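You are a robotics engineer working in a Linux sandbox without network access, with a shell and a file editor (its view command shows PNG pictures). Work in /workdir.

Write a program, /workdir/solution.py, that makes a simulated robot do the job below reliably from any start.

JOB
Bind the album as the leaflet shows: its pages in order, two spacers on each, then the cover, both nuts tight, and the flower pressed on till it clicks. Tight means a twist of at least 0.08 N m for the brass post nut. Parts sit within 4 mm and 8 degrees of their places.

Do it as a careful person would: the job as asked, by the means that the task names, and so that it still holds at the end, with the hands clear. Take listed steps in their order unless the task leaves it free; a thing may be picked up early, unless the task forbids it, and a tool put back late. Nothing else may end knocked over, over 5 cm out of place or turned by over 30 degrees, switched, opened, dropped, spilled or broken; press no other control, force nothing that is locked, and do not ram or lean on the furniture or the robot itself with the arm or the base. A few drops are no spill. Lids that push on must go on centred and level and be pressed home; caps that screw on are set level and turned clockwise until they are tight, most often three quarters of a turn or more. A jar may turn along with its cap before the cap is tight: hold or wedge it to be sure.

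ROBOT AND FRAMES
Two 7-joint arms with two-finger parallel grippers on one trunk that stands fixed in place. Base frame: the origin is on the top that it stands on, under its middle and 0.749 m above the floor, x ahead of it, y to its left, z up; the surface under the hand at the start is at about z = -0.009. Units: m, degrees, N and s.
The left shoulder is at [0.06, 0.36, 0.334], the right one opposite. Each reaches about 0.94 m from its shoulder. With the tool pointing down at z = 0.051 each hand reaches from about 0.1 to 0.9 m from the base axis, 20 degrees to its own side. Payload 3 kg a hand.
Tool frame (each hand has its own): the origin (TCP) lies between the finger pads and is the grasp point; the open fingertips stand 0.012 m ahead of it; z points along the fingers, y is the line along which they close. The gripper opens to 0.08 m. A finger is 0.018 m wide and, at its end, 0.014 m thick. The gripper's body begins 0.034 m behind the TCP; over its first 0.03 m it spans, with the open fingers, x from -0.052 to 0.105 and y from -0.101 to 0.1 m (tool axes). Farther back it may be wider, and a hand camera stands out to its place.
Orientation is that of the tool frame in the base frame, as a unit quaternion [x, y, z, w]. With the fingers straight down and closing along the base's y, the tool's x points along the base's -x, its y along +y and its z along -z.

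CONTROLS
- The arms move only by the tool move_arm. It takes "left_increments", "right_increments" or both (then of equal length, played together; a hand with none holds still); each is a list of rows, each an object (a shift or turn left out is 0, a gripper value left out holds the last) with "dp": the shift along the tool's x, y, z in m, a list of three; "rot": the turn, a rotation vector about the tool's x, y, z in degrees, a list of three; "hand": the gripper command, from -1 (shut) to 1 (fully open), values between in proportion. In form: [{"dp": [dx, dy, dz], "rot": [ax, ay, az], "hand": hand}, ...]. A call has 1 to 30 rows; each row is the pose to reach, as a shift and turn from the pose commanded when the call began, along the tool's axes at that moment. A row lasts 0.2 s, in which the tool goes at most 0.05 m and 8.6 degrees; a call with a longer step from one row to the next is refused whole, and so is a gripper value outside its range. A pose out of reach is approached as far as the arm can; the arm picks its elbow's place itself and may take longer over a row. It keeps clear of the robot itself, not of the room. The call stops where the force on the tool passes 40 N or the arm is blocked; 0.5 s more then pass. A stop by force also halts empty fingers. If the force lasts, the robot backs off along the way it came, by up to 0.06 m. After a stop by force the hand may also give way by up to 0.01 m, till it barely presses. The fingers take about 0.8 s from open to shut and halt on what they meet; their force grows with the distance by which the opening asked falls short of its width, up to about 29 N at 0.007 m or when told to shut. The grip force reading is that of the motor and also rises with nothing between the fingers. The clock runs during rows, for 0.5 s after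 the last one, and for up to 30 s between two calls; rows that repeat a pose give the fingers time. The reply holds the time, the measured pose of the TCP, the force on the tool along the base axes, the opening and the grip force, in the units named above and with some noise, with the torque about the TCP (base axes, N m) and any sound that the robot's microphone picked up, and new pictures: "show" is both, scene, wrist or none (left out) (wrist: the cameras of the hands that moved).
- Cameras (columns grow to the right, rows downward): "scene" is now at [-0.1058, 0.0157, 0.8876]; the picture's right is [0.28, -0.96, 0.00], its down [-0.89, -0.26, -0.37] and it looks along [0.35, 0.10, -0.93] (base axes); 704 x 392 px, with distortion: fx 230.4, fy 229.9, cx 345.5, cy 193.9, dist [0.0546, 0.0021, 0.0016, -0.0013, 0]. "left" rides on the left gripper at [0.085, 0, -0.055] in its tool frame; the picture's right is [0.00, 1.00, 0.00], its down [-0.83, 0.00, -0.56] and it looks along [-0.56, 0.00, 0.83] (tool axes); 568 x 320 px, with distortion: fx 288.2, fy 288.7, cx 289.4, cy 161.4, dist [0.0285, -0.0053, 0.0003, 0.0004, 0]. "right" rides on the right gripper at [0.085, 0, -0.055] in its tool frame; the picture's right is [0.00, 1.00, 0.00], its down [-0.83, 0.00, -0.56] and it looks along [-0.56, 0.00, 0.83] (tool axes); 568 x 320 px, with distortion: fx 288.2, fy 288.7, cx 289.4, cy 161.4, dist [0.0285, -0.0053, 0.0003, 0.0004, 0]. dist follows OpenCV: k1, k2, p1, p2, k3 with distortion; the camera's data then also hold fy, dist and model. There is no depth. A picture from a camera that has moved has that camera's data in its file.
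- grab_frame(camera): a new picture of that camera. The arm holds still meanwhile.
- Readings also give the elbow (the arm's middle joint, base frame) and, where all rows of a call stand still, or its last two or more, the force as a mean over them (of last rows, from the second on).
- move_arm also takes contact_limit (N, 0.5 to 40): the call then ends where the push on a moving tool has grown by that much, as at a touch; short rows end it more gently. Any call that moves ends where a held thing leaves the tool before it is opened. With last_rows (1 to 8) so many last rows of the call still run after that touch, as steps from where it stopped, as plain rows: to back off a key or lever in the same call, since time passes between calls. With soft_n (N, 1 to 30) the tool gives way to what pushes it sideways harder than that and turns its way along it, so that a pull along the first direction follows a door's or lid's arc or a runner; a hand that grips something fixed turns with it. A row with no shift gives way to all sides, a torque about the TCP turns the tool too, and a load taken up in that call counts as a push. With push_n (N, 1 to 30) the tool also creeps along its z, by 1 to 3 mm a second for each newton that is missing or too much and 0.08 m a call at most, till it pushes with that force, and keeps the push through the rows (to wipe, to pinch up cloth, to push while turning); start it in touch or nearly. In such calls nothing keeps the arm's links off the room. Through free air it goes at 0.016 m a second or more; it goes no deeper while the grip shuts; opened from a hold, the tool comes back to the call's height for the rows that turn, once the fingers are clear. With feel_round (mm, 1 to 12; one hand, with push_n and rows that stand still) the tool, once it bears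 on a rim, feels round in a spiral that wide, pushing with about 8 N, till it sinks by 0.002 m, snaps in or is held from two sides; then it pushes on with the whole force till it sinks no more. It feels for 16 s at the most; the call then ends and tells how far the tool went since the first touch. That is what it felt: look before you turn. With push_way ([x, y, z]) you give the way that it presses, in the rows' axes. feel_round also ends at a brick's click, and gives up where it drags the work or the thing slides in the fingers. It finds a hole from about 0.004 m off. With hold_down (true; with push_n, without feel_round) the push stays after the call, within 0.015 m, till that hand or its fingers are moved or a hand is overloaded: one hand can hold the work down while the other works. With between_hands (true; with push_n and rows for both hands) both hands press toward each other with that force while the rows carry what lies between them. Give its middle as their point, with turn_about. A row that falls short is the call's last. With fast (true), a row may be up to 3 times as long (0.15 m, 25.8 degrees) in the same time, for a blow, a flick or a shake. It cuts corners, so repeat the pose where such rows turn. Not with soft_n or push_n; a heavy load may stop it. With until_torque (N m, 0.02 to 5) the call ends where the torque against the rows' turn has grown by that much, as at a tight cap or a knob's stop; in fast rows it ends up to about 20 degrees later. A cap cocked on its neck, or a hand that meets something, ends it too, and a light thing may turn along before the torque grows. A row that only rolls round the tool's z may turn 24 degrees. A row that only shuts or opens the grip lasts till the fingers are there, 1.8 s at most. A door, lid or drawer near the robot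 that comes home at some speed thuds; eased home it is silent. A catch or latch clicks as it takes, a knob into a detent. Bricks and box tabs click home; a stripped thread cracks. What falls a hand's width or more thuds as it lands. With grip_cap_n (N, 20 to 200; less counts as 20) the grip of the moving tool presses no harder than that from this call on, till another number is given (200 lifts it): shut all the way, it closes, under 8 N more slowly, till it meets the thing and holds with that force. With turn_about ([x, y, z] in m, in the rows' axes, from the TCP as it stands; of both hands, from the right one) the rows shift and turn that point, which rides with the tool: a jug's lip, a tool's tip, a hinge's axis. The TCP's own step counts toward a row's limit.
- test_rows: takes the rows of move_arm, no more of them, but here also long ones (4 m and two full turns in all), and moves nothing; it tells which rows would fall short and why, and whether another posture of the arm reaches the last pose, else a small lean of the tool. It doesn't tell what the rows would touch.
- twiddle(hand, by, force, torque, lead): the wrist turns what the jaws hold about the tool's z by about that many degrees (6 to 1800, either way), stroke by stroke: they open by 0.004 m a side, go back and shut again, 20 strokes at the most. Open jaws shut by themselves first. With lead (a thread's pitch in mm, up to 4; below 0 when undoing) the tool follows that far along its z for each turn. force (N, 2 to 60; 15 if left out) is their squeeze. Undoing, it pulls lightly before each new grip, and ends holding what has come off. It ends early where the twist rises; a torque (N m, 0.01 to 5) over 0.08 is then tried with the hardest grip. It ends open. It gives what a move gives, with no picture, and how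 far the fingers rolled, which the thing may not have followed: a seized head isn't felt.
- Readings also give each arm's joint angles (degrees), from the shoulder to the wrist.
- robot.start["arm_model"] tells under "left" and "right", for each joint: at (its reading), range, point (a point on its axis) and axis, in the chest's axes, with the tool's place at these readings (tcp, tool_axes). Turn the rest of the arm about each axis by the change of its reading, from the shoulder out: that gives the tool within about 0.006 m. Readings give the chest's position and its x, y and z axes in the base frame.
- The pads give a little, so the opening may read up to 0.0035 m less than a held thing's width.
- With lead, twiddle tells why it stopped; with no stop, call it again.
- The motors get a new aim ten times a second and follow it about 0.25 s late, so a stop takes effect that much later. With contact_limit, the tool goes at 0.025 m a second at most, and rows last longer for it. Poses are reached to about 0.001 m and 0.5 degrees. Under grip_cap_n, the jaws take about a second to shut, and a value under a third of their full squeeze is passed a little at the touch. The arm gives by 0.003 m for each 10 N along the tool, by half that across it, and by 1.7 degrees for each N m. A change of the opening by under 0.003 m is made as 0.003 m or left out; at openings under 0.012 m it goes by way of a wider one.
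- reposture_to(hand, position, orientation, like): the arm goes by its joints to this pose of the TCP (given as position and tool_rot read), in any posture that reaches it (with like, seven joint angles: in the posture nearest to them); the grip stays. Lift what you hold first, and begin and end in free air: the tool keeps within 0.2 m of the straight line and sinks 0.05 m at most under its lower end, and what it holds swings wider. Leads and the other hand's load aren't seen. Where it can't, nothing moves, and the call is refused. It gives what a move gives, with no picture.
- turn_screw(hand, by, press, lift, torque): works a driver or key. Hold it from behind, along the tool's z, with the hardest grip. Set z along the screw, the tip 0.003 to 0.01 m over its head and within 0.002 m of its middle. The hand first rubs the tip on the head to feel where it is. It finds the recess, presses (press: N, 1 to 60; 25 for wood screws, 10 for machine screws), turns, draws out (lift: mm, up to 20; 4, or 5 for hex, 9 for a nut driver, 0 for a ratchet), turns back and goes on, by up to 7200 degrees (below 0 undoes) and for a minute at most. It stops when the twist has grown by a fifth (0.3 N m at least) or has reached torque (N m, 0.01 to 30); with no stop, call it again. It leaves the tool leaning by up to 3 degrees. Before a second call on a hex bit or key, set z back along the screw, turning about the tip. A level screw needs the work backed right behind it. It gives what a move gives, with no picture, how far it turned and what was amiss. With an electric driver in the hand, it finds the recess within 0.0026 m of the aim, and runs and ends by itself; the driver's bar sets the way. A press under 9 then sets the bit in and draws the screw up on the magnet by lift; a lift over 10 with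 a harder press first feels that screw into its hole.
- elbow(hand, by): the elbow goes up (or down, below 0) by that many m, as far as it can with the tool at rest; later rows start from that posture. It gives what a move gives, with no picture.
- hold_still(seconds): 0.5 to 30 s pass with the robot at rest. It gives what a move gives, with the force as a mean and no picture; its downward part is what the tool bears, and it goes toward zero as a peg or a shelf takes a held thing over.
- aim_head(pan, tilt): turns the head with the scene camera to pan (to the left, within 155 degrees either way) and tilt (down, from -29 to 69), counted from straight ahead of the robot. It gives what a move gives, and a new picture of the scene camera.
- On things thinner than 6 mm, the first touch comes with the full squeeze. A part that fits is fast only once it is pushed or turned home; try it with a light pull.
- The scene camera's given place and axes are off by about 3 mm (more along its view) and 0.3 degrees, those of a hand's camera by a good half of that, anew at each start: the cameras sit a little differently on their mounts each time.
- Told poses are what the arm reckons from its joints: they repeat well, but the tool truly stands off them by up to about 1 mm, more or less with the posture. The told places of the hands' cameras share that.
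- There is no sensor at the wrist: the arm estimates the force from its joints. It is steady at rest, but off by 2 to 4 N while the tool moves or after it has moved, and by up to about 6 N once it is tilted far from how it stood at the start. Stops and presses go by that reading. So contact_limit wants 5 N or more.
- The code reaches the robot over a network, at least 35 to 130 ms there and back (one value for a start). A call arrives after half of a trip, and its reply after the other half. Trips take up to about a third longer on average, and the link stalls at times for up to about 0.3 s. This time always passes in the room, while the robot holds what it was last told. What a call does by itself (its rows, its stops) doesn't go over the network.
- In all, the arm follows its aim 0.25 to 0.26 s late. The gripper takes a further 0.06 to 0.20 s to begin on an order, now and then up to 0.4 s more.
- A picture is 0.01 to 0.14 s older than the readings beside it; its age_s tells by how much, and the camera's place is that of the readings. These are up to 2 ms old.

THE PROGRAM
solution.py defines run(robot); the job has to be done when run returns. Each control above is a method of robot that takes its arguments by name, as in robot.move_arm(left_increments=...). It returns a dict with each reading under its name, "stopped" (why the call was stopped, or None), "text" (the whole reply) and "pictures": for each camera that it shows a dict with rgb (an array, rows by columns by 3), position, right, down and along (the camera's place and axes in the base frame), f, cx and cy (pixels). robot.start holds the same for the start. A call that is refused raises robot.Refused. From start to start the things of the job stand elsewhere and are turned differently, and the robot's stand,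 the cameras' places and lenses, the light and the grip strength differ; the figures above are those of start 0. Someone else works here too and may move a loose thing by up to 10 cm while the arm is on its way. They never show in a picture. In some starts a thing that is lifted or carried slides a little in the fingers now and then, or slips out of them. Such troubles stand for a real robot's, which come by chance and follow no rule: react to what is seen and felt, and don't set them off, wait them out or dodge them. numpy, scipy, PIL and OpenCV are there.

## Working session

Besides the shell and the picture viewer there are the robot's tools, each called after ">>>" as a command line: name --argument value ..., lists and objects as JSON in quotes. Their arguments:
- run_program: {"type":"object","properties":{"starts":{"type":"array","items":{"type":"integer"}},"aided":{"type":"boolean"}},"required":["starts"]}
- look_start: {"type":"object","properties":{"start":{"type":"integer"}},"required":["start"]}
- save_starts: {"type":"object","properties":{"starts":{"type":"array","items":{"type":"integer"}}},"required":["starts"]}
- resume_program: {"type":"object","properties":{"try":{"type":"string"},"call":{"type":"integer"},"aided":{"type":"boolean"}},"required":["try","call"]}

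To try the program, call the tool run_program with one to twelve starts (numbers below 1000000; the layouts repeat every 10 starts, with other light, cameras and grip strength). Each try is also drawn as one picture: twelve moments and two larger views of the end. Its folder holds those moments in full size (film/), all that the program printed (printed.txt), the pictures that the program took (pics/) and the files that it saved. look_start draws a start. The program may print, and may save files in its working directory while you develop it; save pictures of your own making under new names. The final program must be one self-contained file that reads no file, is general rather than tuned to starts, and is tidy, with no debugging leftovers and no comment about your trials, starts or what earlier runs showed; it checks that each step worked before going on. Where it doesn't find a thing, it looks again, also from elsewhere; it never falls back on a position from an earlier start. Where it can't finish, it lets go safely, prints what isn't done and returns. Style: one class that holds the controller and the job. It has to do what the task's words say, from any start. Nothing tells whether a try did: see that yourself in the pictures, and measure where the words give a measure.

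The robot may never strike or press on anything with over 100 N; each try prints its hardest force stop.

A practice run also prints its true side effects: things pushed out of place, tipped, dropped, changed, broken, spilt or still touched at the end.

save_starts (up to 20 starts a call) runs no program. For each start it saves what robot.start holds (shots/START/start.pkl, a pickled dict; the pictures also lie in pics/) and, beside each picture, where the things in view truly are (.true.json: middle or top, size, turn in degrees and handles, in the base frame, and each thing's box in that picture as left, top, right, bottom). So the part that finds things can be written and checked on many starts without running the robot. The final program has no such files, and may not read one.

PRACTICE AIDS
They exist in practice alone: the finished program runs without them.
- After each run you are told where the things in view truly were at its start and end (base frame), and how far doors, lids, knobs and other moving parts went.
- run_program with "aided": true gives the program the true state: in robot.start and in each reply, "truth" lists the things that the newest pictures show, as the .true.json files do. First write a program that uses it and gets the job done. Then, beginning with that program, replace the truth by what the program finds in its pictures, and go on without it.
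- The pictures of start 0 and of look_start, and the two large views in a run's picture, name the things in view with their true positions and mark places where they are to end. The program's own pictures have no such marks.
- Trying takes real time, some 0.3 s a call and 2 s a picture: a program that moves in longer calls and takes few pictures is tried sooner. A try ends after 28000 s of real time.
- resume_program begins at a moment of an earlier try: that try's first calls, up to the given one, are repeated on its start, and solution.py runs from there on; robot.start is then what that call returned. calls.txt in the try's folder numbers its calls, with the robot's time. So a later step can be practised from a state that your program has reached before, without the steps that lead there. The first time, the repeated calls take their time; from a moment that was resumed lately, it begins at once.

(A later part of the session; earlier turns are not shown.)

View /workdir/v/a.png

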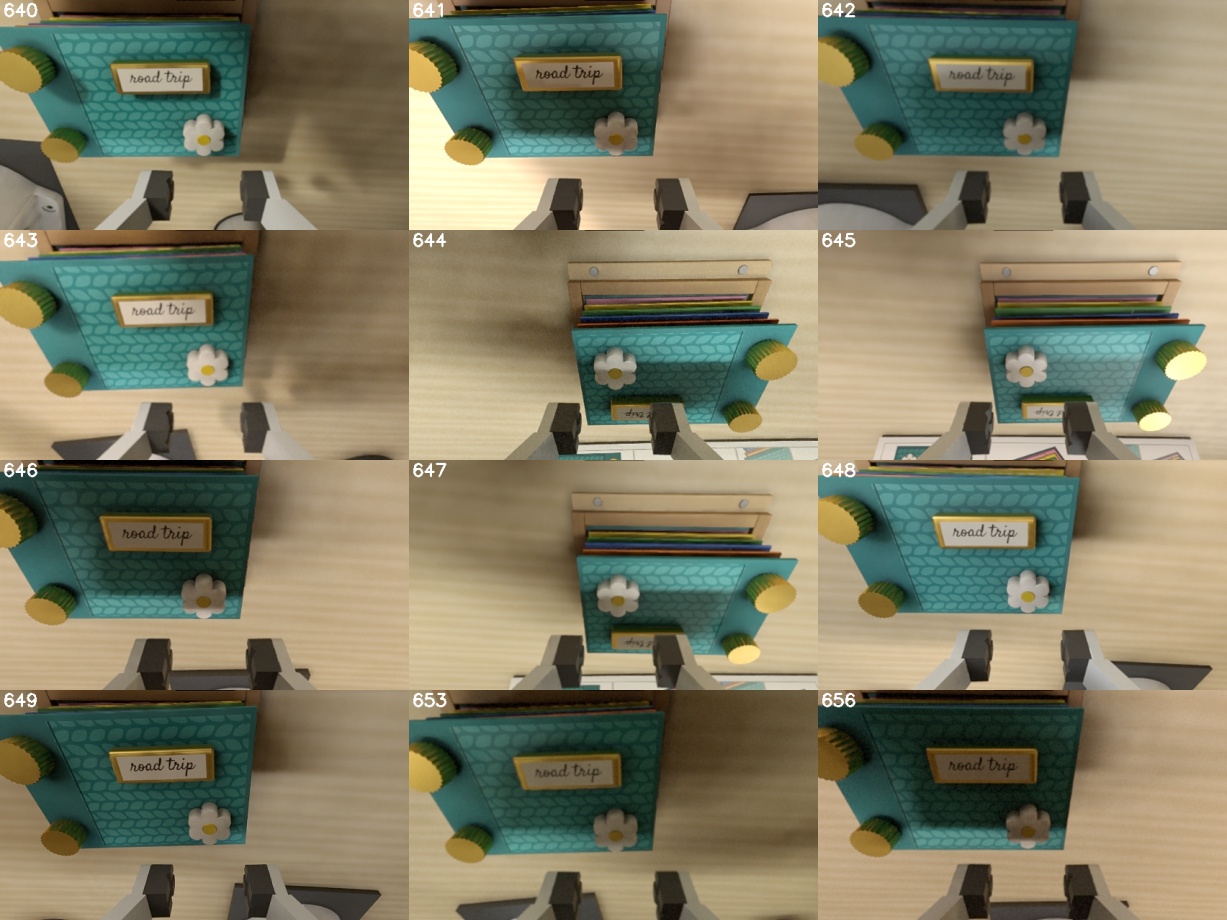

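View /workdir/v/b.png

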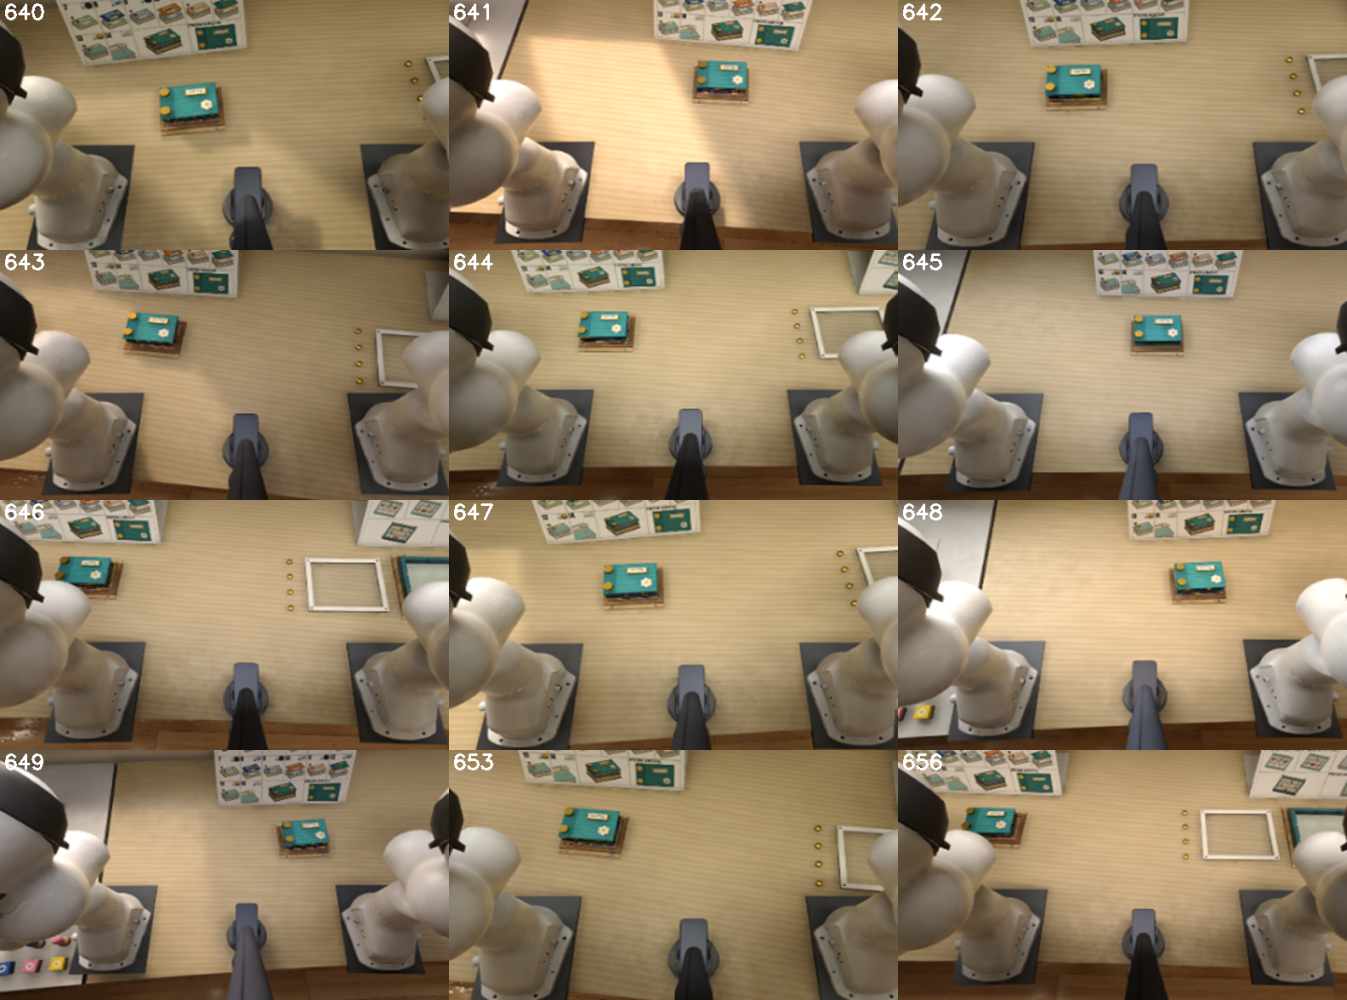

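```bash
cd /workdir; for d in runs/057_*; do echo "== $d"; cat $d/printed.txt; done; ls runs/057_start643; grep -n "open(\|imwrite\|np.load\|pickle\|truth" solution.py
```

```text
== runs/057_start640
Trouble with the near spacer on the green page: the spacer has slid in the fingers
The album is bound.
== runs/057_start641
Trouble with the orange page: it is not in its place
The album is bound.
== runs/057_start642
Trouble with the yellow page: the yellow is no longer where it was
The album is bound.
== runs/057_start643
Trouble with the far spacer on the pink page: the spacer slipped out of the fingers
Trouble with the near spacer on the yellow page: the spacer is no longer where it was
Trouble with the far spacer on the orange page: the spacer has slid in the fingers
Trouble with the near spacer on the orange page: no spacer is within reach
Trouble with the near spacer on the orange page: no spacer is within reach
Trouble with the near nut: the nut has slid in the fingers
The album is bound.
== runs/057_start644
The album is bound.
== runs/057_start645
Trouble with the first look: the spacer is no longer where it was
The album is bound.
== runs/057_start646
Trouble with the near spacer on the orange page: no spacer is within reach
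Trouble with the near spacer on the orange page: no spacer is within reach
Trouble with the near spacer on the orange page: no spacer is within reach
Trouble with the near spacer on the orange page: no spacer is within reach
Trouble with the near spacer on the orange page: no spacer is within reach
The album is bound.
== runs/057_start647
Trouble with the near spacer on the yellow page: the fingers did not get the spacer
The album is bound.
== runs/057_start648
Trouble with the far spacer on the green page: the spacer slipped out of the fingers
Trouble with the flower: the flower has slid in the fingers
The album is bound.
== runs/057_start649
The album is bound.
== runs/057_start653
Trouble with the near spacer on the yellow page: the spacer is no longer where it was
The album is bound.
== runs/057_start656
Trouble with the near spacer on the pink page: the spacer slipped out of the fingers
Trouble with the near spacer on the green page: the spacer slipped out of the fingers
Trouble with the near spacer on the orange page: no spacer is within reach
Trouble with the near spacer on the orange page: no spacer is within reach
The album is bound.
calls.txt
film
film.png
pics
printed.txt
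solution.py
```

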